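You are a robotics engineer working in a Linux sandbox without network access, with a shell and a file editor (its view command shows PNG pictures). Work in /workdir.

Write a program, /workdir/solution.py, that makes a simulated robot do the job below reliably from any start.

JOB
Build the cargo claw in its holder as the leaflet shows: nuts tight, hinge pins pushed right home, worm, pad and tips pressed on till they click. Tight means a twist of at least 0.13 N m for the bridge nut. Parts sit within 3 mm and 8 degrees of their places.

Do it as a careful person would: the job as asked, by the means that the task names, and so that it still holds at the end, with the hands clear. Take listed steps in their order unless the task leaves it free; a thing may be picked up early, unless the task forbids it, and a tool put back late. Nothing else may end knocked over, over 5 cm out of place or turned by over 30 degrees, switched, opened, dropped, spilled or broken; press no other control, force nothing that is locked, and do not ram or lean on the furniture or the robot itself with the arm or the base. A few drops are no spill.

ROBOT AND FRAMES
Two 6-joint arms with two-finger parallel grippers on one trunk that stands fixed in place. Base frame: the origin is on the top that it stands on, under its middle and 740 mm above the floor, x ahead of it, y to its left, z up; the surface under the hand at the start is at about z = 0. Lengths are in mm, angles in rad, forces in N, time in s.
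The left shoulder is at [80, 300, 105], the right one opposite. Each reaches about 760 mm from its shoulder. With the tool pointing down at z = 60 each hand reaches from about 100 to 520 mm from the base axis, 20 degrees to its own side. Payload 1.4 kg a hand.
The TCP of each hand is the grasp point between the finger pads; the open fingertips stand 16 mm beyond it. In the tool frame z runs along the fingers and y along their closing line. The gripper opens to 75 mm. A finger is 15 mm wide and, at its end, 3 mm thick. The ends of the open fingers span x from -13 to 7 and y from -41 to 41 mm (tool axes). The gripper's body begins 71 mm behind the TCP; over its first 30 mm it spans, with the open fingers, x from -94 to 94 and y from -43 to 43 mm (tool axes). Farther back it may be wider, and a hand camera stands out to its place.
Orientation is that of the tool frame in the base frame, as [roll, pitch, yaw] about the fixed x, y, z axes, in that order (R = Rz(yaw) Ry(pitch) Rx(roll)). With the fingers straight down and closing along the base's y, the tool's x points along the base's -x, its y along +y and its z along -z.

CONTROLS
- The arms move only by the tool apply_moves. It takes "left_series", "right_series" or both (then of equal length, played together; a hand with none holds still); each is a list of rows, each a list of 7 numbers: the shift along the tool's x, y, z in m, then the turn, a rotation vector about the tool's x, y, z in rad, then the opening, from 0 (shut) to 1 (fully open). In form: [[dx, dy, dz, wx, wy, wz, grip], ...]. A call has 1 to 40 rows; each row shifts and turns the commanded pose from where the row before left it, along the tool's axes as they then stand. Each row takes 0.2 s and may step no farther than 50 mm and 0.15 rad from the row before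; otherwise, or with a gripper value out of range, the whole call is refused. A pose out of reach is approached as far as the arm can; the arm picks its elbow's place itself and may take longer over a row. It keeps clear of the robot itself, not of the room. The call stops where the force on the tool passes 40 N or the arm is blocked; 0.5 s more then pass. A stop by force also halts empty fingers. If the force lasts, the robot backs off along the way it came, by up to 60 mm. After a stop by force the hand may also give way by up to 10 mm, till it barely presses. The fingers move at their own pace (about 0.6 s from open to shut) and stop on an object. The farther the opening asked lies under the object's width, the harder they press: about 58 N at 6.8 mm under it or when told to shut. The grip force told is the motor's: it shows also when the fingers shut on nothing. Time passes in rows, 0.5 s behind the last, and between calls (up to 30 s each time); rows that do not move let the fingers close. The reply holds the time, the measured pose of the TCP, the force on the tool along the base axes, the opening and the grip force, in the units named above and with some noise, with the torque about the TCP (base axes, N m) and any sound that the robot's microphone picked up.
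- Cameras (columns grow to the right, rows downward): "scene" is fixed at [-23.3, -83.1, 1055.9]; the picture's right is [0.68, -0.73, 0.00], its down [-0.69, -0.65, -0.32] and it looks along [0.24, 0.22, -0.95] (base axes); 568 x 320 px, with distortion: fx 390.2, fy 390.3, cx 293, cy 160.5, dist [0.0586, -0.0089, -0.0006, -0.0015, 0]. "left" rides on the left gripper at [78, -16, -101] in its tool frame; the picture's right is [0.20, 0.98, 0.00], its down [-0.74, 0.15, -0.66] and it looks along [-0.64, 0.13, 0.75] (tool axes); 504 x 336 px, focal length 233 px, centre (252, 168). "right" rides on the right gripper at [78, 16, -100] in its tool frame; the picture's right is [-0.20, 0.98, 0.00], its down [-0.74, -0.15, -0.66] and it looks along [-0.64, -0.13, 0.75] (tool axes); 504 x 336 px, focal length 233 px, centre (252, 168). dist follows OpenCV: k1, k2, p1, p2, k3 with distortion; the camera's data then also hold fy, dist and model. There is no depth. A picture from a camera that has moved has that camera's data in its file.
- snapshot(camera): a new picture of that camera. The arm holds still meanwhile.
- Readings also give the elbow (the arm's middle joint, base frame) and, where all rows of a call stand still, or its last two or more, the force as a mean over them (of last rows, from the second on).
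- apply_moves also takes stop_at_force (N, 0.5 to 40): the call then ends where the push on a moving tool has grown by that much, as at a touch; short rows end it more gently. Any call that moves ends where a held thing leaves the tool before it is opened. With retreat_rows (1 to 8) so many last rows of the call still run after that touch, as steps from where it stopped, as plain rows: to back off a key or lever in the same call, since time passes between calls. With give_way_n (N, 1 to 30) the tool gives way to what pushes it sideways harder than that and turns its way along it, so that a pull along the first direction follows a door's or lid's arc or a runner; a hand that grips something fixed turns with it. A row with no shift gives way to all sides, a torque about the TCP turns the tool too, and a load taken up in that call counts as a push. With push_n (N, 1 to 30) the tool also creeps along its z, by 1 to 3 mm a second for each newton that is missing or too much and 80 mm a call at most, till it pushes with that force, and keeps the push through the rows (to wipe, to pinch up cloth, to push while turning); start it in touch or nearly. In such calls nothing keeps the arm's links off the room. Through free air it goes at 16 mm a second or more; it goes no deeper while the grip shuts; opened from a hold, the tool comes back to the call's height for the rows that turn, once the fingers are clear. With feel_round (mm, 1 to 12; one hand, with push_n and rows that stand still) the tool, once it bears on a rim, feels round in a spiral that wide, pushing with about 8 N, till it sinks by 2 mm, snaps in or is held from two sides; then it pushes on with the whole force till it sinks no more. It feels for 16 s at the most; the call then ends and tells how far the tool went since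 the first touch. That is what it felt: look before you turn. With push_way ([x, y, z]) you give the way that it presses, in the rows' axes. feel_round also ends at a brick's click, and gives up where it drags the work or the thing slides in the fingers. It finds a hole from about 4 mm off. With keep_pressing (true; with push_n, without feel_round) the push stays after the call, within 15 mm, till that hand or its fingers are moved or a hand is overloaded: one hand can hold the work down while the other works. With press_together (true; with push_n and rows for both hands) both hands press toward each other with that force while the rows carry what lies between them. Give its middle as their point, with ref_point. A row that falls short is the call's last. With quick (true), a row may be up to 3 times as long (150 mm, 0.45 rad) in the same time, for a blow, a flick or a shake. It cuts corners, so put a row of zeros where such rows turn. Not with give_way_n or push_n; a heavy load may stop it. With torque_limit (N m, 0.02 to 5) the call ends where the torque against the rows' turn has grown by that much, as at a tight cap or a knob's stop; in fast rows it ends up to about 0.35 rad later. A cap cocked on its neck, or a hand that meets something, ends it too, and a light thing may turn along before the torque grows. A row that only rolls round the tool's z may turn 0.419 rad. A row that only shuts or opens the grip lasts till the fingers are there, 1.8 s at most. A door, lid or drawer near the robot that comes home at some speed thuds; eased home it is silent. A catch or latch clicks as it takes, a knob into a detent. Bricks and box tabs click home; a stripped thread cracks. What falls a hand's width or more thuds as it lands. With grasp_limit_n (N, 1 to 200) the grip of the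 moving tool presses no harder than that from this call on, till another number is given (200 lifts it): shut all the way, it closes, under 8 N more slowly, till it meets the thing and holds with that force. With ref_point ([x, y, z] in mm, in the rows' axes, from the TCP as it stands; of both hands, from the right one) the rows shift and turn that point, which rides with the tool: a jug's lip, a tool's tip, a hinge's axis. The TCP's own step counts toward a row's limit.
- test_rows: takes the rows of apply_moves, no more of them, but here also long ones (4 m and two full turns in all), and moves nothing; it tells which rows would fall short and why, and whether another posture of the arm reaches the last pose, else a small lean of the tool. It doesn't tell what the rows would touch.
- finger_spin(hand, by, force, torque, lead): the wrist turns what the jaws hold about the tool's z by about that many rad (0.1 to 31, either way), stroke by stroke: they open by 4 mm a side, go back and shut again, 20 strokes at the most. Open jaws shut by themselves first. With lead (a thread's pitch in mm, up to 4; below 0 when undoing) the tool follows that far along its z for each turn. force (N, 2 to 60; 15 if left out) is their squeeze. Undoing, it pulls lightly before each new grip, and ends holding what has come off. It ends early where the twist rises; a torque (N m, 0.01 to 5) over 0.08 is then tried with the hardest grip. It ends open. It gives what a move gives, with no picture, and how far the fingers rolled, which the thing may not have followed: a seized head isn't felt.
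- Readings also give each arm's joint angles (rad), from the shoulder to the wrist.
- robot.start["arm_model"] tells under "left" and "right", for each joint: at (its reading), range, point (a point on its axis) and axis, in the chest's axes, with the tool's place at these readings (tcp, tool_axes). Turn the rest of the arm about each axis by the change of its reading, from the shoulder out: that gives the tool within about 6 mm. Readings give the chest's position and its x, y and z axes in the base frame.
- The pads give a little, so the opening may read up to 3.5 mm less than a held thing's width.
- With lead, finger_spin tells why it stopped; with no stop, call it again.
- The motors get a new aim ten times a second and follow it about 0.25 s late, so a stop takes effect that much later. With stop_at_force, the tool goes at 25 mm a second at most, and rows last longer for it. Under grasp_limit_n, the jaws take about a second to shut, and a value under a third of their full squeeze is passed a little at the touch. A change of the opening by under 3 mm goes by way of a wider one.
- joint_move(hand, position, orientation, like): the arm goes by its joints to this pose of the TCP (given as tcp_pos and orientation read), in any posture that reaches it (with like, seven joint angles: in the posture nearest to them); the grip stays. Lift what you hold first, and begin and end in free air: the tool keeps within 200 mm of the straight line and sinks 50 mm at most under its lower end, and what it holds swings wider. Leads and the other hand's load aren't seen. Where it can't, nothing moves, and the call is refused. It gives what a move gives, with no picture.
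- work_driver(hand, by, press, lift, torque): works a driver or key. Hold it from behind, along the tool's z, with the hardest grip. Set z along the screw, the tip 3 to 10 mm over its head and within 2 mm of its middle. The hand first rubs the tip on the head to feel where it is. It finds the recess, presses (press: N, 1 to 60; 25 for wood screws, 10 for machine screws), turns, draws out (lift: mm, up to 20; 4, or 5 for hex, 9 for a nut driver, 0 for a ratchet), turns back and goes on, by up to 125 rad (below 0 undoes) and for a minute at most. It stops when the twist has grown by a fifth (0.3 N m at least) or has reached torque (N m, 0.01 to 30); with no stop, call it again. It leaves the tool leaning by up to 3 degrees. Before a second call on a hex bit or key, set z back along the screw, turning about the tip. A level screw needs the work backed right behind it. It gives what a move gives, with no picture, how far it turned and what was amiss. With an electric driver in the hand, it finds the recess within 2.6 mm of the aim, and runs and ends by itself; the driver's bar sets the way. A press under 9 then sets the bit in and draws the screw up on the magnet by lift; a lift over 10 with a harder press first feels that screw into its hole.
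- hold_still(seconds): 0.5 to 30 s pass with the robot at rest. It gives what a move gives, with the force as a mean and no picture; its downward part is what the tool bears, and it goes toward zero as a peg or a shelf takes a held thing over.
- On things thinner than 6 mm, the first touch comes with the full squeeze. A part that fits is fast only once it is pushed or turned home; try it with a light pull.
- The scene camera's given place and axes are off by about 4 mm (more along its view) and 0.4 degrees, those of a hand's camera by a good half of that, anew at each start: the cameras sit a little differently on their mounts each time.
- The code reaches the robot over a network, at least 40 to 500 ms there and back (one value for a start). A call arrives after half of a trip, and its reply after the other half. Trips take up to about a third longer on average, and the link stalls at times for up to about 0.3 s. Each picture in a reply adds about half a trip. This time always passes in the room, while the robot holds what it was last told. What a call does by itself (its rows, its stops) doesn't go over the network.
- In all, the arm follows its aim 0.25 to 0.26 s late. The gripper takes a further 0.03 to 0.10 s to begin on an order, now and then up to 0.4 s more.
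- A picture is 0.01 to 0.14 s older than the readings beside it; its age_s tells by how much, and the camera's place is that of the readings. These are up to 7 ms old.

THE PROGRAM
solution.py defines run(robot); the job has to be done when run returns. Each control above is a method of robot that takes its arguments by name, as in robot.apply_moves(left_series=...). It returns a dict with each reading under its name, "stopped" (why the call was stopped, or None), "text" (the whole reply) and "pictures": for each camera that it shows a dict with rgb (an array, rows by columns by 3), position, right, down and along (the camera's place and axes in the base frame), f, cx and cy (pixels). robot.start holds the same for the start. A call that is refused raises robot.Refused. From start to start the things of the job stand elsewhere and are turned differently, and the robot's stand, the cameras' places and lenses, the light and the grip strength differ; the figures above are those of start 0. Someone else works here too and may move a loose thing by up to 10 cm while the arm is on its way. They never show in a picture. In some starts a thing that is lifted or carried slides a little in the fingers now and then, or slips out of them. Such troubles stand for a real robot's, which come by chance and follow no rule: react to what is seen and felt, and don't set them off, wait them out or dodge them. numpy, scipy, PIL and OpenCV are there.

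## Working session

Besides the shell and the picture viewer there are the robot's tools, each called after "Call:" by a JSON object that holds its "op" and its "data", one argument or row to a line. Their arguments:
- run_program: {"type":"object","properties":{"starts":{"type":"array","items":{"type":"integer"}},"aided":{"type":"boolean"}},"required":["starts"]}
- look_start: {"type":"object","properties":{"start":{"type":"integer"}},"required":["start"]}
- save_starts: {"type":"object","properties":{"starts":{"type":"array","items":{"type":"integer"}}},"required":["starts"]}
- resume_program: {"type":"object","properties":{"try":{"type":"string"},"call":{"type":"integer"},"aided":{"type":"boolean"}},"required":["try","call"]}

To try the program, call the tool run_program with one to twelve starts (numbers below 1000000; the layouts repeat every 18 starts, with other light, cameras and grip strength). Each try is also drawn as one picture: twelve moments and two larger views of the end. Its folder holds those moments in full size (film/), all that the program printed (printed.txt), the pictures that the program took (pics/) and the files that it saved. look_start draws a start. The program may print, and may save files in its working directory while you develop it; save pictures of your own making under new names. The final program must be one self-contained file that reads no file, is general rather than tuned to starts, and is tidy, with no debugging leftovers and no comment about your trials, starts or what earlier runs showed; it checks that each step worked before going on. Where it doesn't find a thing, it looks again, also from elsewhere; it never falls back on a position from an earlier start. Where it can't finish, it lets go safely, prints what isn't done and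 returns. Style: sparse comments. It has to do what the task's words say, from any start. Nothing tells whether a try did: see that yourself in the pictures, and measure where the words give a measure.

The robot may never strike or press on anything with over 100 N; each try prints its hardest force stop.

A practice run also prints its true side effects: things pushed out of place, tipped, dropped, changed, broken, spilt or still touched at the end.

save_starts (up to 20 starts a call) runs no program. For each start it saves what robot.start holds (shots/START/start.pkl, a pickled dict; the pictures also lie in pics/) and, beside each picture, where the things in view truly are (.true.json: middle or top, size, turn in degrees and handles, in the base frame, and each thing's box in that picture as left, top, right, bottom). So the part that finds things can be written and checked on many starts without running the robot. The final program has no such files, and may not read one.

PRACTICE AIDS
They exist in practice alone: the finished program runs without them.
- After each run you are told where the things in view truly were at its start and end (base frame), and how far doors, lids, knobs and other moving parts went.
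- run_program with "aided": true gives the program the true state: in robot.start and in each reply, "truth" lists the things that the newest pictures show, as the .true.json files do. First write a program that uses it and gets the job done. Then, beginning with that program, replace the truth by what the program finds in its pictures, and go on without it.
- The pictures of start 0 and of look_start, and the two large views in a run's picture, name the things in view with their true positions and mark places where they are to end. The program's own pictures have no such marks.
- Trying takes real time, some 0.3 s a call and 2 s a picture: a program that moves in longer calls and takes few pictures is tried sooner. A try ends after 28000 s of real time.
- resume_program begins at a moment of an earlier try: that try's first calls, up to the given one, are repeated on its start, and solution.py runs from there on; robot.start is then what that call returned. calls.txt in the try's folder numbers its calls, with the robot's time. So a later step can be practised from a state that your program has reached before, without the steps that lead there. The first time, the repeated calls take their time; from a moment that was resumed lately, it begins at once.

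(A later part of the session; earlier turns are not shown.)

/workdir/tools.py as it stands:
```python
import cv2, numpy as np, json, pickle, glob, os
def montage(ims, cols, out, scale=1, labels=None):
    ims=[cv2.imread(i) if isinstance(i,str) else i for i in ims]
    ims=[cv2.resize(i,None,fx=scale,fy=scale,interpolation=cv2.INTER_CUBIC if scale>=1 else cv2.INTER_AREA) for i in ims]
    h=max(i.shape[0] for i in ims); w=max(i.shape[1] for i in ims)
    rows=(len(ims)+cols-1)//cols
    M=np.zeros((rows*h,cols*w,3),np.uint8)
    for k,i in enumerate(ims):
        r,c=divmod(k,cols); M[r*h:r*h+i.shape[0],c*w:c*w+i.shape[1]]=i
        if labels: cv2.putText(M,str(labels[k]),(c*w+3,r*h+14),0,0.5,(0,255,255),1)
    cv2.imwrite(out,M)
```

```bash
cd /workdir && ls -la . src runs && cat solution.py && cat lib.py
```

```text
.:
total 5000
drwxr-xr-x  9 agent agent    4096 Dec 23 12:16 .
drwxr-xr-x 22 root  root     4096 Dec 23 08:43 ..
drwxr-xr-x  2 agent agent    4096 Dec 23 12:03 __pycache__
-rw-r--r--  1 agent agent    2841 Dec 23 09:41 ba0.py
-rw-r--r--  1 agent agent 1119707 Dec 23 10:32 cal2.pkl
-rw-r--r--  1 agent agent 1264364 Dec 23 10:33 cal3.pkl
-rw-r--r--  1 agent agent    1087 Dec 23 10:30 calib1.py
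-rw-r--r--  1 agent agent     699 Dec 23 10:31 calib2.py
-rw-r--r--  1 agent agent    1052 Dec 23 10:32 calib3.py
-rw-r--r--  1 agent agent    1087 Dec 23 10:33 calib3b.py
-rw-r--r--  1 agent agent    3022 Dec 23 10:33 calib4.py
-rw-r--r--  1 agent agent    1122 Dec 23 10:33 calib5.py
-rw-r--r--  1 agent agent    2471 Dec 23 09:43 core.py
-rw-r--r--  1 agent agent    1157 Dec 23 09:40 crop1.py
-rw-r--r--  1 agent agent     988 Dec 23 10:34 d6.py
-rw-r--r--  1 agent agent    3101 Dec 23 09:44 dev.py
-rw-r--r--  1 agent agent    1054 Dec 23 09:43 findh.py
-rw-r--r--  1 agent agent     701 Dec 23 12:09 finger.pkl
-rw-r--r--  1 agent agent 2542968 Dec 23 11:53 fv.pkl
-rw-r--r--  1 agent agent     453 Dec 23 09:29 geo.py
-rw-r--r--  1 agent agent    4608 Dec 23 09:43 h0.pkl
-rw-r--r--  1 agent agent    1058 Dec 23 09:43 h1.pkl
-rw-r--r--  1 agent agent    1109 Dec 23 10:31 h2.pkl
-rw-r--r--  1 agent agent    1200 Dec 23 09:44 holders.pkl
-rw-r--r--  1 agent agent    2447 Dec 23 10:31 jaw.pkl
-rw-r--r--  1 agent agent    1550 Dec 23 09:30 kin.py
-rw-r--r--  1 agent agent    6473 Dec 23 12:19 lib.py
-rw-r--r--  1 agent agent     989 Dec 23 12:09 mf.py
-rw-r--r--  1 agent agent    2364 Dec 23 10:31 mh.py
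-rw-r--r--  1 agent agent    2712 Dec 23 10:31 mj.py
-rw-r--r--  1 agent agent    3622 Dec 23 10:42 mp.py
-rw-r--r--  1 agent agent    1127 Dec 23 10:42 parts.pkl
drwxr-xr-x  2 agent agent    4096 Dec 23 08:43 pics
drwxr-xr-x 21 agent agent    4096 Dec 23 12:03 runs
drwxr-xr-x 20 agent agent    4096 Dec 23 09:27 shots
-rw-r--r--  1 agent agent     585 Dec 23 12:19 solution.py
drwxr-xr-x  2 agent agent    4096 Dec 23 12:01 src
drwxr-xr-x  3 agent agent    4096 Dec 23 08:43 start0
-rw-r--r--  1 agent agent    1598 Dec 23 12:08 t1.py
-rw-r--r--  1 agent agent    1550 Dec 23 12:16 t2.py
-rw-r--r--  1 agent agent    1267 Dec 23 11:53 t3.py
-rw-r--r--  1 agent agent    1100 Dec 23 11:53 t4.py
-rw-r--r--  1 agent agent     638 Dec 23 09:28 tools.py
-rw-r--r--  1 agent agent    1699 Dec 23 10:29 tri.py
-rw-r--r--  1 agent agent     497 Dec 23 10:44 truth.py
drwxr-xr-x  2 agent agent    4096 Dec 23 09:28 v

runs:
total 84
drwxr-xr-x 21 agent agent 4096 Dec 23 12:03 .
drwxr-xr-x  9 agent agent 4096 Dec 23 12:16 ..
drwxr-xr-x  3 agent agent 4096 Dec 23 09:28 002_start5
drwxr-xr-x  4 agent agent 4096 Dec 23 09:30 003_start0
drwxr-xr-x  4 agent agent 4096 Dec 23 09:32 004_start0
drwxr-xr-x  4 agent agent 4096 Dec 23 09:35 005_start0
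drwxr-xr-x  4 agent agent 4096 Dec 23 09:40 006_start0
drwxr-xr-x  4 agent agent 4096 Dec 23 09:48 007_start12
drwxr-xr-x  4 agent agent 4096 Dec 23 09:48 007_start13
drwxr-xr-x  4 agent agent 4096 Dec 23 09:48 007_start15
drwxr-xr-x  4 agent agent 4096 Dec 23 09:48 007_start2
drwxr-xr-x  4 agent agent 4096 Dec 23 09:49 007_start5
drwxr-xr-x  4 agent agent 4096 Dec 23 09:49 007_start9
drwxr-xr-x  4 agent agent 4096 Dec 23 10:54 008_start12
drwxr-xr-x  4 agent agent 4096 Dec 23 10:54 008_start9
drwxr-xr-x  4 agent agent 4096 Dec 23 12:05 009_start0
drwxr-xr-x  4 agent agent 4096 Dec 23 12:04 009_start1
drwxr-xr-x  4 agent agent 4096 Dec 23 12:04 009_start11
drwxr-xr-x  4 agent agent 4096 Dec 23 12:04 009_start3
drwxr-xr-x  4 agent agent 4096 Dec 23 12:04 009_start4
drwxr-xr-x  4 agent agent 4096 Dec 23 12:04 009_start8

src:
total 96
drwxr-xr-x 2 agent agent  4096 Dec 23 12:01 .
drwxr-xr-x 9 agent agent  4096 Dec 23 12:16 ..
-rw-r--r-- 1 agent agent  2625 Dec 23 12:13 a_math.py
-rw-r--r-- 1 agent agent  8491 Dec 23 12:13 b_solid.py
-rw-r--r-- 1 agent agent 10413 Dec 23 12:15 c_fit.py
-rw-r--r-- 1 agent agent 15449 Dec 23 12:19 d_arm.py
-rw-r--r-- 1 agent agent  7278 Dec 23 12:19 e_parts.py
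-rw-r--r-- 1 agent agent 13029 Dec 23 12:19 f_world.py
-rw-r--r-- 1 agent agent  4099 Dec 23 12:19 g_space.py
-rw-r--r-- 1 agent agent  8371 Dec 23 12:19 h_bench.py
import sys; sys.path.insert(0,'/workdir')
from lib import *
import traceback
def run(robot):
    robot=Spy(robot); b=Bench(robot); pickle.dump(robot.start,open('start.pkl','wb')); spy_views(b)
    try:
        b.wake(); b.survey()
    except Exception: log(traceback.format_exc(), [notes(a.text) for a in b.arms])
    log('END',robot.clock,len(RECORD),time.process_time(),[a.name for a in b.hands],b.ends,{k.name:len(b.all(k)) for k in PARTS if len(b.all(k))!=k.count},truth_error(b,[t for r in RECORD for t in r['truth'] or []]))
    pickle.dump(RECORD,open('rec.pkl','wb')); dump(b)
import glob,os,sys,pickle,time
sys.path.insert(0,'/workdir')
for _f in sorted(glob.glob('/workdir/src/*.py')): exec(compile(open(_f).read(),_f,'exec'))
from tools import montage
np.set_printoptions(precision=2,suppress=True,linewidth=170)
def draw(pic,lines,k=3,win=None,gam=0.7):
    im=pic.rgb[:,:,::-1]
    if win is None: win=(0,0,504,336)
    x0,y0,w,h=win
    M=np.array([[k,0,-k*x0+(k-1)/2],[0,k,-k*y0+(k-1)/2]],float)
    o=cv2.warpAffine(im,M,(int(w*k),int(h*k)),flags=cv2.INTER_CUBIC); o=(255*np.clip(o/230.,0,1)**gam).astype(np.uint8)
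    for uv,c in lines:
        for i,p in enumerate(uv):
            q=M@[p[0],p[1],1]
            if abs(q).max()>1e4: continue
            cc=c if isinstance(c,tuple) else ((0,200,0) if c[i]>0.3 else (0,0,255))
            cv2.circle(o,(int(q[0]*8),int(q[1]*8)),8,cc,-1,cv2.LINE_AA,3)
    return o
def fituv(f): return (f.line.pic.project(apply(f.T,f.line.X)),f.w)
class Fake:
    def __init__(s,n): s.start=pickle.load(open(f'/workdir/shots/{n}/start.pkl','rb'))
DOWN=np.diag([-1,1,-1.])
def lean(a,t,p=(0,0,0),roll=0): return frame((turn_z(a)@turn_y(-t)@turn_z(roll))[:3,:3]@DOWN,p)
def which(robot):
    p=robot.start['pictures']['scene']['position']
    return int(np.argmin([np.linalg.norm(pickle.load(open(f'/workdir/shots/{s}/start.pkl','rb'))['pictures']['scene']['position']-p) for s in range(18)]))
def notes(t): return [l for l in t.split('\n') if l.strip() and not any(l.startswith(k) for k in ('clock','left_','right_','chest')) and 'allow a turn' not in l]
LOG=open('log.txt','w') if 'runs' in os.getcwd() else sys.stdout
def log(*a): print(*a,file=LOG,flush=True)
RECORD=[]
class Spy:
    "wraps the robot: keeps the last truth"
    def __init__(s,robot): s.r=robot; s.start=robot.start; s.Refused=robot.Refused; s.truth=robot.start.get('truth'); s.clock=0
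    def __getattr__(s,k):
        f=getattr(s.r,k)
        def g(*a,**kw):
            r=f(*a,**kw); s.last=r; s.clock=r.get('clock',s.clock)
            if k=='snapshot': s.truth=r.get('truth')
            return r
        return g
def record(v,b,**kw):
    A=v.arm; ok,j=cv2.imencode('.png',v.pic.rgb)
    RECORD.append(dict(h=A.name,png=j,f=v.pic.f,c=v.pic.centre+0.5,q=[a.q.copy() for a in b.arms],way=A.way.copy(),w=[a.width for a in b.arms],truth=b.robot.truth,C=A.camera()[0],**kw))
def replay(b,r):
    for a,q,w in zip(b.arms,r['q'],r['w']): a.note(a.link.pose(q)); a.width=w
    A=b.arms[r['h']=='right']; A.way=r['way'].copy()
    return A,Picture(dict(rgb=cv2.imdecode(r['png'],1),f=r['f'],cx=r['c'][0],cy=r['c'][1]))
def refine(builder,P,obs,fixed=(),iters=4,psig=3.0,wide=2.0,verbose=True):
    """obs: list of dict(pic,T,T0,cov,others). joint fit of parameters and poses"""
    keys=[k for k in P if k not in fixed]; P=dict(P); P0=dict(P)
    for it in range(iters):
        sh=Shape(builder(P)); dV=[]
        for k in keys:
            Q=dict(P); Q[k]+=0.01; dV.append((np.vstack([V for V,_ in builder(Q)])-sh.V)/0.01)
        dV=np.array(dV); A=np.eye(len(keys))/psig**2; b=np.array([(P0[k]-P[k]) for k in keys])/psig**2; sc=[]
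        for o in obs:
            f=Fit(o['pic'],sh,o['T0'],o['cov'],o.get('others',()),o['T'],(wide if it<iters-2 else 1.2,),step=o.get('step',2.5))
            o['T']=f.T; o['fit']=f; l=f.line; sc.append(f.score)
            if f.count<6: continue
            r,w,J=l.match(f.T,wide*0.7 if it<iters-2 else 0.8)
            e=sh.ends[l.edge]; dX=dV[:,e[:,0]]*(1-l.t)[None,:,None]+dV[:,e[:,1]]*l.t[None,:,None]
            K=np.einsum('knj,nj->nk',dX,J[:,:3]); pr=inv(o['cov'])
            Hjj=J.T@(J*w[:,None])+pr; Hjk=J.T@(K*w[:,None]); gj=J.T@(w*r)-pr@untwist(inv(o['T0'])@f.T)
            A+=K.T@(K*w[:,None])-Hjk.T@np.linalg.solve(Hjj,Hjk); b+=K.T@(w*r)-Hjk.T@np.linalg.solve(Hjj,gj)
        d=np.linalg.solve(A,b)
        for k,x in zip(keys,d): P[k]+=x
    sd=np.sqrt(np.diag(inv(A)))
    if verbose: print('score',np.mean(sc).round(3),', '.join('%s=%.2f'%(k,P[k])+('?' if s>0.25 else '') for k,s in zip(keys,sd)))
    return P
def G(p): return type('o',(),p)
SH={'bearing bridge':'bridge','bridge nut':'nut','bronze bush':'bush','claw servo':'servo','hinge pin':'pin','palm pad':'pad','rubber tip':'tip','toothed finger':'finger','worm gear':'worm'}
def tpose(t):
    "pose of my model from a truth entry (upright things)"
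    n=SH[t['name']]; c=t['centre']; y=t['yaw']; T=shift(c[0],c[1],t['foot_top_z'][0])
    if n=='servo': return T@turn_z(y+90)@shift(0,-10.1)
    if n=='finger': return T@turn_z(y)@shift(1.3)
    if n=='bridge': return T@turn_z(y+90)
    if n=='pin': return shift(*c)@turn_z(y+90)@shift(1)
    return T@turn_z(y)
class Rec:
    def __init__(s,d): s.start=pickle.load(open(d+'/start.pkl','rb')); s.rec=pickle.load(open(d+'/rec.pkl','rb'))
    def truths(s):
        T={}
        for r in s.rec:
            for t in r['truth'] or []:
                if t['name'] in SH: T[(t['name'],tuple(t['centre']))]=t
        return [T[k] for k in sorted(T)]
DBG=[]
def spy_views(b):
    "record every view"
    old=View.__init__
    def init(v,arm,things,pic=None):
        old(v,arm,things,pic)
        if pic is None: record(v,b,tag=sys._getframe(1).f_code.co_name,clock=b.robot.clock)
    View.__init__=init
def truth_error(b,TR):
    o=[]
    for th in b.things:
        m=[t for t in TR if SH.get(t['name'])==th.kind.name and norm(tpose(t)[:3,3]-th.pose()[:3,3])<25]
        if m:
            e=tpose(m[0])[:3,3]-th.pose()[:3,3]; dy=0 if th.kind.round else wrap(yaw_of(tpose(m[0]))-yaw_of(th.pose()),360/len(th.kind.turns) if th.kind is not PIN else 360)
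            if norm(e)>3.5 or abs(dy)>4: o.append('%s e%.0f y%.0f'%(th.kind.name,norm(e),dy))
        else: o.append('%s@%s/%.0f'%(th.kind.name,th.pose()[:2,3].round().astype(int),yaw_of(th.pose())))
    return ' '.join(o)
def dump(b,name='bench.pkl'):
    r=b.robot; b.robot=None
    for a in b.arms: a.robot=None
    class P(pickle.Pickler):
        def persistent_id(s,o):
            if isinstance(o,Kind): return ('k',o.name)
            if isinstance(o,Shape):
                for k in KINDS.values():
                    if k.shape is o: return ('s',k.name)
    P(open(name,'wb')).dump(b); b.robot=r
    for a in b.arms: a.robot=r
def undump(name,robot=None):
    class U(pickle.Unpickler):
        def persistent_load(s,p): return KINDS[p[1]] if p[0]=='k' else KINDS[p[1]].shape
    b=U(open(name,'rb')).load(); b.robot=robot
    for a in b.arms: a.robot=robot
    return b
KINDS={k.name:k for k in PARTS+[HOLDER,RACK]}
```

```bash
cd /workdir && cat src/a_math.py src/b_solid.py src/c_fit.py
```

```text
import itertools
from functools import cached_property

import cv2
import numpy as np
from numpy.linalg import inv, norm
from scipy.sparse.csgraph import dijkstra
from scipy.spatial import ConvexHull
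from scipy.spatial.transform import Rotation

cv2.setNumThreads(1)
rad = np.radians
UP = np.array([0.0, 0.0, 1.0])


# ---------------------------------------------------------------- frames

def skew(v):
    return np.array([[0, -v[2], v[1]], [v[2], 0, -v[0]], [-v[1], v[0], 0]], float)


def rot(v):
    t = norm(v)
    if t < 1e-12:
        return np.eye(3)
    K = skew(np.asarray(v) / t)
    return np.eye(3) + np.sin(t) * K + (1 - np.cos(t)) * K @ K


def rotvec(R):
    w = np.array([R[2, 1] - R[1, 2], R[0, 2] - R[2, 0], R[1, 0] - R[0, 1]]) / 2
    s, c = norm(w), (R[0, 0] + R[1, 1] + R[2, 2] - 1) / 2
    if c < -0.95:
        return Rotation.from_matrix(R).as_rotvec()
    return w if s < 1e-9 else w * np.arctan2(s, c) / s


def frame(R, p=(0, 0, 0)):
    T = np.zeros(np.broadcast_shapes(np.shape(R)[:-2], np.shape(p)[:-1]) + (4, 4))
    T[..., :3, :3], T[..., :3, 3], T[..., 3, 3] = R, p, 1
    return T


def shift(x=0, y=0, z=0):
    return frame(np.eye(3), (x, y, z))


def spin(axis, a):
    """Rotations about a coordinate axis, for one angle or many."""
    R, i, j = np.zeros(np.shape(a) + (3, 3)), (axis + 1) % 3, (axis + 2) % 3
    R[..., axis, axis] = 1
    R[..., i, i] = R[..., j, j] = np.cos(a)
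    R[..., j, i], R[..., i, j] = np.sin(a), -np.sin(a)
    return R


def turn_x(deg):
    return frame(spin(0, rad(deg)))


def turn_y(deg):
    return frame(spin(1, rad(deg)))


def turn_z(deg):
    return frame(spin(2, rad(deg)))


def moved(T, d):
    return frame(T[..., :3, :3], T[..., :3, 3] + d)


def apply(T, X):
    X = np.asarray(X, float)
    return X @ np.swapaxes(T[..., :3, :3], -1, -2) + (T[..., :3, 3] if X.ndim == 1 else T[..., None, :3, 3])


def twist(x):
    return frame(rot(x[3:]), x[:3])


def untwist(T):
    return np.concatenate([T[:3, 3], rotvec(T[:3, :3])])


def adjoint(T):
    A = np.zeros((6, 6))
    A[:3, :3] = A[3:, 3:] = T[:3, :3]
    A[:3, 3:] = skew(T[:3, 3]) @ T[:3, :3]
    return A


def spread(mm, deg):
    """Covariance of a pose from its spreads along and about its own axes."""
    return np.diag(np.r_[np.ones(3) * mm, rad(np.ones(3) * deg)] ** 2)


def yaw_of(T):
    return np.degrees(np.arctan2(T[1, 0], T[0, 0]))


def wrap(deg, period=360):
    return (deg + period / 2) % period - period / 2


def unit(v):
    return np.asarray(v, float) / max(norm(v), 1e-12)


def angle(a, b):
    return np.degrees(np.arccos(np.clip(unit(a) @ unit(b), -1, 1)))
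# ---------------------------------------------------------------- shapes made of convex solids

# Mean and spread of each tint in log brightness, red over blue and green over both, with the table as reference.
TINTS = {
    "table": ((4.92, -0.24, 0.024), (0.17, 0.035, 0.015)), "dark": ((4.05, -0.12, 0), (0.33, 0.08, 0.04)),
    "light": ((5.15, -0.04, 0.01), (0.25, 0.06, 0.02)), "blue": ((4.5, -0.95, -0.02), (0.4, 0.28, 0.07)),
    "purple": ((4.25, -0.43, -0.33), (0.3, 0.12, 0.13)), "red": ((4.4, 0.8, -0.35), (0.25, 0.25, 0.08)),
    "orange": ((4.55, 1.2, 0.12), (0.4, 0.35, 0.1)), "brass": ((4.65, 0.55, 0.07), (0.35, 0.13, 0.05)),
    "wood": ((4.75, 0.3, 0.06), (0.2, 0.08, 0.025)), "other": ((4.6, 0.3, 0.3), (0.6, 0.9, 0.5)),
}
# Typical colour of each material, whether its brightness can be relied on, and the tints that it may show.
MATERIALS = {
    "table": ((118, 138, 153), 1, "table"), "plate": ((165, 163, 163), 0, "light"), "grey": ((72, 73, 76), 1, "dark"),
    "black": ((42, 42, 43), 1, "dark"), "hole": ((22, 22, 24), 1, "dark blue brass"), "jaw": ((48, 48, 48), 1, "dark"),
    "steel": ((170, 172, 175), 0, "light table"), "post": ((95, 98, 103), 0, "dark light"),
    "brass": ((130, 100, 50), 0, "brass wood"), "red": ((140, 38, 32), 1, "red"),
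    "orange": ((170, 82, 14), 1, "orange"), "blue": ((45, 85, 160), 1, "blue"),
    "purple": ((75, 35, 115), 1, "purple"), "cream": ((160, 155, 140), 0, "light"),
    "white": ((160, 159, 153), 0, "light"), "wood": ((140, 112, 75), 0, "wood brass"),
    "bright": ((215, 215, 215), 1, "light"), "mirror": ((130, 145, 158), 0, "table light dark"),
}
MATERIAL = {name: k for k, name in enumerate(MATERIALS)}
CHANNELS = np.array([[1 / 3, 1 / 3, 1 / 3], [0.6, 0, -0.6], [-0.35, 0.7, -0.35]], np.float32)
COLOUR = np.array([colour for colour, _, _ in MATERIALS.values()]) @ CHANNELS.T
STEADY = np.array([steady for _, steady, _ in MATERIALS.values()], bool)


def tint_set(names):
    return np.array([tint in names.split() for tint in TINTS])


SHOWS = np.array([tint_set(names) for _, _, names in MATERIALS.values()])


def loft(*layers):
    """Vertices of a convex solid from (outline, height) layers."""
    return np.vstack([np.c_[outline, np.full(len(outline), z)] for outline, z in layers])


def circle(r, x=0, y=0, n=24):
    a = np.arange(n) * 2 * np.pi / n
    return np.c_[x + 1.003 * r * np.cos(a), y + 1.003 * r * np.sin(a)]


def rect(x0, x1, y0, y1, r=0):
    if not r:
        return np.array([[x0, y0], [x1, y0], [x1, y1], [x0, y1]], float)
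    corners = ((x1 - r, y1 - r), (x0 + r, y1 - r), (x0 + r, y0 + r), (x1 - r, y0 + r))
    return np.array([[x + r * np.cos(a), y + r * np.sin(a)] for k, (x, y) in enumerate(corners)
                     for a in rad(90 * k + np.linspace(0, 90, 5))])


def box(x0, x1, y0, y1, z0, z1, r=0):
    return loft((rect(x0, x1, y0, y1, r), z0), (rect(x0, x1, y0, y1, r), z1))


def rod(r, z0, z1, x=0, y=0):
    return loft((circle(r, x, y), z0), (circle(r, x, y), z1))


def slab(outline, y0, y1):
    """An outline in the x-z plane, drawn out along y."""
    return loft((np.array(outline, float), y0), (np.array(outline, float), y1))[:, [0, 2, 1]]


def placed(T, solids):
    return [(apply(T, V), material) for V, material in solids]


class Shape:
    """A union of convex solids, with the edges that a camera can see of it."""

    def __init__(self, solids):
        self.solids = solids
        self.V = np.vstack([V for V, _ in solids])
        self.material = np.array([MATERIAL[m] for _, m in solids])
        planes, ends, normals, owner, first = [], [], [], [], 0
        for k, (V, _) in enumerate(solids):
            hull = ConvexHull(V)
            eq = hull.equations
            planes.append(eq[np.unique(eq.round(4) + 0.0, axis=0, return_index=True)[1]])
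            for a, b in zip(*np.nonzero(hull.neighbors > np.arange(len(eq))[:, None])):
                pair = eq[[a, hull.neighbors[a, b]], :3]
                if pair[0] @ pair[1] < 0.99999:
                    ends.append(np.delete(hull.simplices[a], b) + first)
                    normals.append(pair)
                    owner.append(k)
            first += len(V)
        self.ends, self.normals, self.owner = np.array(ends), np.array(normals), np.array(owner)
        self.sharp = (self.normals[:, 0] * self.normals[:, 1]).sum(1) < 0.88
        self.count = np.array([len(p) for p in planes])
        self.first = np.cumsum(self.count) - self.count
        self.planes = np.vstack(planes)
        self.low = np.array([V.min(0) for V, _ in solids])
        self.high = np.array([V.max(0) for V, _ in solids])
        self.middle = (self.low + self.high) / 2
        self.radius = norm(self.high - self.low, axis=1) / 2

    def _faces_of(self, body):
        n = self.count[body]
        starts = np.cumsum(n) - n
        return np.arange(n.sum()) + np.repeat(self.first[body] - starts, n), n, starts

    def cast(self, T, rays):
        """Depth, solid and normal of the first hits of camera rays; T places the shape in the camera."""
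        eye, D = -T[:3, :3].T @ T[:3, 3], rays @ T[:3, :3]
        C = self.middle - eye
        reach = np.sqrt(np.maximum((C * C).sum(1) - self.radius ** 2, 0))
        reach[reach == 0] = -np.inf
        ray, body = np.nonzero((D / norm(D, axis=1)[:, None]) @ C.T > reach)
        depth, solid, normal = np.full(len(D), np.inf), np.zeros(len(D), int), np.zeros((len(D), 3))
        if not len(ray):
            return depth, solid, normal
        face, n, starts = self._faces_of(body)
        slope = np.einsum("ij,ij->i", self.planes[face, :3], np.repeat(D[ray], n, axis=0)) + 1e-12
        t = -(self.planes[:, :3] @ eye + self.planes[:, 3])[face] / slope
        enter = np.where(slope < 0, t, -np.inf)
        near = np.maximum.reduceat(enter, starts)
        far = np.minimum.reduceat(np.where(slope > 0, t, np.inf), starts)
        entry = np.maximum.reduceat(np.where(enter == np.repeat(near, n), face, 0), starts)
        hit = np.flatnonzero((near < far) & (near > 5))
        hit = hit[np.argsort(-near[hit])]
        depth[ray[hit]], solid[ray[hit]] = near[hit], body[hit]
        normal[ray[hit]] = self.planes[entry[hit], :3] @ T[:3, :3].T
        return depth, solid, normal

    def distance(self, X, limit=20.0):
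        """Least signed distance of points from the shape (never overestimated), up to limit."""
        X = X[((X > self.low.min(0) - limit) & (X < self.high.max(0) + limit)).all(1)]
        outside = np.maximum(np.maximum(self.low - X[:, None], X[:, None] - self.high), 0)
        outside = np.sqrt((outside * outside).sum(2))
        point, body = np.nonzero(outside < limit)
        if not len(point):
            return limit
        face, n, starts = self._faces_of(body)
        d = np.einsum("ij,ij->i", self.planes[face, :3], np.repeat(X[point], n, axis=0)) + self.planes[face, 3]
        d = np.maximum.reduceat(d, starts)
        return min(limit, np.where(d > 0, np.maximum(d, outside[point, body]), d).min())

    def edge_points(self, T, focal, step):
        """Edge numbers and fractions of points about step pixels apart on edges that face the camera."""
        eye = -T[:3, :3].T @ T[:3, 3]
        A, B = self.V[self.ends[:, 0]], self.V[self.ends[:, 1]]
        front = np.einsum("ekj,ej->ek", self.normals, eye - A) > 0
        edge = np.flatnonzero((front[:, 0] != front[:, 1]) | (front[:, 0] & self.sharp))
        view = (A[edge] + B[edge]) / 2 - eye
        length = focal * norm(np.cross(B[edge] - A[edge], view), axis=1) / (view * view).sum(1)
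        n = np.floor(np.minimum(length / step, 200) + edge * 0.618 % 1).astype(int)
        k = np.arange(n.sum()) - np.repeat(np.cumsum(n) - n, n)
        return np.repeat(edge, n), (k + 0.5) / np.repeat(n, n)


def lathe(*layers, x=0, y=0):
    """A convex body of revolution from (radius, height) pairs."""
    return loft(*[(circle(r, x, y), z) for r, z in layers])


def square(half):
    return rect(-half, half, -half, half)


def surface(solids, step):
    """Points about step apart on the surfaces of solids."""
    points = [V for V, _ in solids]
    for V, _ in solids:
        for a, b, c in V[ConvexHull(V).simplices]:
            n = int(1.5 * max(norm(a - b), norm(b - c), norm(c - a)) / step) + 1
            i, j = np.triu_indices(n + 1)
            points.append(a + np.outer(i / n, b - a) + np.outer(1 - j / n, c - a))
    X = np.vstack(points)
    return X[np.unique(np.round(X / step), axis=0, return_index=True)[1]]
# ---------------------------------------------------------------- fitting shapes to pictures

class Picture:
    """One picture of a hand camera, with its colour gradients."""

    def __init__(self, data):
        self.rgb = np.asarray(data["rgb"], np.uint8)
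        self.f = float(data["f"])
        self.centre = np.array([data["cx"], data["cy"]], float) - 0.5
        self.size = np.array(self.rgb.shape[1::-1])
        self.smooth = cv2.GaussianBlur(self.rgb.astype(np.float32) @ CHANNELS.T, (0, 0), 0.6)
        gain = (110 / (cv2.blur(self.smooth[..., 0], (9, 9)) + 30))[..., None] ** 0.6 / 32
        self.gx = cv2.Scharr(self.smooth, -1, 1, 0) * gain
        self.gy = cv2.Scharr(self.smooth, -1, 0, 1) * gain
        self.floor = max(1.2, 1.6 * float(np.median(norm(self.gx[::3, ::3], axis=2))))

    def project(self, X):
        return self.f * X[..., :2] / np.maximum(X[..., 2:], 1e-3) + self.centre

    def rays(self, uv):
        return np.concatenate([(uv - self.centre) / self.f, np.ones(np.shape(uv)[:-1] + (1,))], -1)

    def inside(self, uv, margin=3):
        return ((uv > margin) & (uv < self.size - 1 - margin)).all(-1)

    @cached_property
    def direction_maps(self):
        """Evidence of an edge across each of eight directions."""
        xx, xy, yy = (np.einsum("ijk,ijk->ij", *pair) for pair in itertools.combinations_with_replacement((self.gx, self.gy), 2))
        turns = np.arange(8, dtype=np.float32) * np.float32(np.pi / 4)
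        across = [np.sqrt(abs(xx + yy + (xx - yy) * np.cos(a) + 2 * xy * np.sin(a)) / 2) for a in turns]
        excess = [np.maximum(across[k] - across[k - 4] - 0.5 * self.floor, 0) for k in range(8)]
        return [cv2.GaussianBlur(s / (s + 5), (0, 0), 1.0) for s in excess]

    @cached_property
    def tints(self):
        """The tint number of each pixel. The table is the bluest of the large light areas."""
        rgb = cv2.GaussianBlur(self.rgb.astype(np.float32), (0, 0), 0.7)
        sample = rgb[::4, ::4][rgb[::4, ::4, 1] > min(75, rgb[::4, ::4, 1].mean())] + 1
        warmth = np.log(sample[:, 0] / sample[:, 2])
        mode = np.percentile(warmth, 8, method="nearest")
        for _ in range(3):
            near = abs(warmth - mode) < 0.05
            mode = warmth[near].mean()
        rgb *= np.float32(MATERIALS["table"][0] / np.median(sample[near], axis=0))
        r, g, b = cv2.split(np.log(rgb + 12))
        traits = (r + g + b) / 3, r - b, g - (r + b) / 2
        return np.argmin([np.log(1 + sum(((t - m) / s) ** 2 for t, m, s in zip(traits, mean, sd)) / 5)
                          + float(np.log(sd).sum()) / 4 for mean, sd in TINTS.values()], axis=0)

    def window(self, X, most=900):
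        """An even grid of pixels over some points and their surroundings."""
        uv = self.project(X)
        rim = 4 + 0.1 * np.ptp(uv, axis=0).max()
        low, high = (np.clip(end, 0, self.size).astype(int) for end in (uv.min(0) - rim, uv.max(0) + rim + 1))
        step = int(np.sqrt(np.prod(high - low) / most)) + 1
        return np.moveaxis(np.mgrid[low[0]:high[0]:step, low[1]:high[1]:step], 0, -1)


def grown(mask, by):
    """A mask widened by so many pixels, or narrowed if by is below zero."""
    change = cv2.dilate if by > 0 else cv2.erode
    return change(mask.astype(np.uint8), np.ones((2 * abs(by) + 1,) * 2, np.uint8)) > 0


def first_hits(items, rays):
    """Depth, item number, solid, material and normal of what camera rays meet among (shape, pose) items."""
    n = len(rays)
    depth, item, solid = np.full(n, np.inf), np.full(n, -1), np.zeros(n, int)
    material, normal = np.zeros(n, int), np.zeros((n, 3))
    for k, (shape, T) in enumerate(items):
        d, s, nrm = shape.cast(T, rays)
        m = d < depth
        depth[m], item[m], solid[m], material[m], normal[m] = d[m], k, s[m], shape.material[s[m]], nrm[m]
    return depth, item, solid, material, normal


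class Outline:
    """The visible edge points of a shape at a pose, and the edges that the picture has near them."""

    def __init__(self, pic, shape, T, others=(), step=2.5):
        self.pic = pic
        edge, t = shape.edge_points(T, pic.f, step)
        A, B = shape.V[shape.ends[edge, 0]], shape.V[shape.ends[edge, 1]]
        X = A + (B - A) * t[:, None]
        P = apply(T, X)
        uv = pic.project(P)
        d = pic.project(apply(T, X + (B - A) * 0.01)) - uv
        n = np.c_[-d[:, 1], d[:, 0]] / (norm(d, axis=1)[:, None] + 1e-12)
        keep = np.flatnonzero(pic.inside(uv) & (P[:, 2] > 20))
        edge, t, X, P, uv, n = (a[keep] for a in (edge, t, X, P, uv, n))
        hits = first_hits([(shape, T), *others], pic.rays(np.vstack([uv - 0.5 * n, uv + 0.5 * n])))
        depth, item, solid, material, normal = (a.reshape(2, len(uv), *a.shape[1:]) for a in hits)
        z = P[:, 2]
        own = (item == 0) & (solid == shape.owner[edge]) & (depth < z * 1.04)
        hidden = ((depth < z * 0.985) & ~own).any(0)
        depth = np.minimum(depth, 1e4)
        crease = (normal[0] * normal[1]).sum(1) < 0.85
        differs = material[0] != material[1]
        seen = own.any(0) & ~hidden & (differs | crease | (abs(depth[0] - depth[1]) > 0.05 * z))
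        self.edge, self.t, self.X, self.uv, self.n = (a[seen] for a in (edge, t, X, uv, n))
        material = material[:, seen]
        self.rim = (item[0] != item[1])[seen]
        self.weight = np.where(differs[seen], 1.0, 0.6)
        self.change = COLOUR[material[1]] - COLOUR[material[0]]
        sure = np.where(STEADY[material].all(0), 25, 75)
        self.change[abs(self.change[:, 0]) < sure, 0] = 0
        self.change[norm(self.change, axis=1) < 18] = 0

    def __len__(self):
        return len(self.X)

    def best_shifts(self, reach, count=1):
        """Whole-pixel shifts that lay the outline best on the picture's edges, with their scores."""
        maps, total = self.pic.direction_maps, np.zeros((2 * reach + 1,) * 2, np.float32)
        maps = [cv2.copyMakeBorder(m, *[reach] * 4, cv2.BORDER_CONSTANT, value=0.1) for m in maps]
        way = np.round(np.arctan2(self.n[:, 1], self.n[:, 0]) * 8 / np.pi).astype(int) % 8
        for (u, v), k, w in zip(np.round(self.uv).astype(int), way, self.weight):
            total += np.float32(w) * maps[k][v:v + 2 * reach + 1, u:u + 2 * reach + 1]
        peaks = np.argwhere(total >= cv2.dilate(total, np.ones((7, 7), np.uint8)))
        peaks = peaks[np.argsort(-total[peaks[:, 0], peaks[:, 1]])[:count]]
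        return [(np.array([u, v]) - reach, total[v, u] / self.weight.sum()) for v, u in peaks]

    def search(self, reach):
        """Finds the edge candidates along each normal."""
        pic, s = self.pic, np.arange(-reach, reach + 0.1, 0.5)
        at = (self.uv[:, None] + self.n[:, None] * s[None, :, None]).astype(np.float32)
        gx, gy = (cv2.remap(g, at, None, cv2.INTER_CUBIC, borderMode=cv2.BORDER_CONSTANT) for g in (pic.gx, pic.gy))
        nx, ny = self.n[:, :1, None], self.n[:, 1:, None]
        g = gx * nx + gy * ny
        size, stray = norm(g, axis=2), norm(gy * nx - gx * ny, axis=2)
        e = self.change / (norm(self.change, axis=1)[:, None] + 1e-9)
        g[self.change[:, 0] == 0, :, 0] *= 0.25
        agree = np.einsum("ijk,ik->ij", g, e) / (norm(g, axis=2) + 1e-9)
        gate = np.where(self.change.any(1)[:, None], np.clip((agree + 0.3) / 0.7, 0.03, 1), 1)
        left, mid, right = size[:, :-2], size[:, 1:-1], size[:, 2:]
        strength = np.maximum(mid - 0.8 * stray[:, 1:-1] - 0.7 * pic.floor, 0)
        strength = strength / (strength + 4) * gate[:, 1:-1] * ((mid >= left) & (mid > right))
        offset = s[1:-1] + 0.25 * (left - right) / np.minimum(left - 2 * mid + right, -1e-6)
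        top = np.argsort(-strength, axis=1)[:, :4]
        self.strength = np.take_along_axis(strength, top, 1)
        self.offset = np.clip(np.take_along_axis(offset, top, 1), -reach, reach)

    def match(self, T, sigma):
        """Residuals, their weights and their derivatives by a twist of the shape."""
        P = apply(T, self.X)
        gap = self.offset - ((self.pic.project(P) - self.uv) * self.n).sum(1)[:, None]
        like = self.strength * np.exp(-0.5 * (gap / sigma) ** 2)
        share = like / (like.sum(1)[:, None] + 0.12)
        w = share.sum(1)
        residual = (share * gap).sum(1) / (w + 1e-9)
        g = np.c_[self.n, -(self.n * P[:, :2]).sum(1) / P[:, 2]] * (self.pic.f / P[:, 2:]) @ T[:3, :3]
        return residual, w * self.weight, np.c_[g, np.cross(self.X, g)]


class Fit:
    """A shape's pose in the camera, refined from a prior (T0, cov) by the picture's edges."""

    def __init__(self, pic, shape, T0, cov, others=(), start=None, rounds=(3.0, 1.5), step=2.5, noise=0.8):
        prior = inv(cov)
        self.T = T0 if start is None else start
        self.score, self.count, self.info, self.surprise = 0.0, 0, np.zeros((6, 6)), 0.0
        for wide in rounds:
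            line = self.line = Outline(pic, shape, self.T, others, step)
            if len(line) < 6:
                self.score = 0.0
                return
            line.search(2 * wide + 1)
            for sigma in np.geomspace(wide, max(0.7, wide / 2.5), 6):
                r, w, J = line.match(self.T, sigma)
                self.info = J.T @ (J * w[:, None]) / noise ** 2
                pull = J.T @ (w * r) / noise ** 2 - prior @ untwist(inv(T0) @ self.T)
                self.T = self.T @ twist(np.linalg.solve(self.info + prior, pull))
            self.residual, self.w, _ = line.match(self.T, 0.7)
            self.score, self.count = self.w.sum() / line.weight.sum(), len(line)
        off = untwist(inv(T0) @ self.T)
        self.surprise = float(np.sqrt(off @ prior @ off))
        self.cov = inv(self.info + prior)


def search_fit(pic, shape, T0, cov, others=(), reach=20, tries=2, step=2.5):
    """Like Fit, but first slides the outline over the picture by up to reach pixels."""
    line = Outline(pic, shape, T0, others, 1.6 * step)
    if len(line) < 6:
        return Fit(pic, shape, T0, cov, others, step=step)
    line.search(2)
    J = line.match(T0, 1)[2]
    gain = np.linalg.solve(J.T @ J + inv(cov), J.T @ line.n)
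    fits, shifts = [], line.best_shifts(int(reach), tries)
    for d, score in shifts:
        if score > 0.8 * shifts[0][1]:
            fits.append(Fit(pic, shape, T0, cov, others, T0 @ twist(gain @ d), (4.0, 2.5, 1.3), step))
    return max(fits, key=lambda f: f.score - 0.01 * f.surprise)
```

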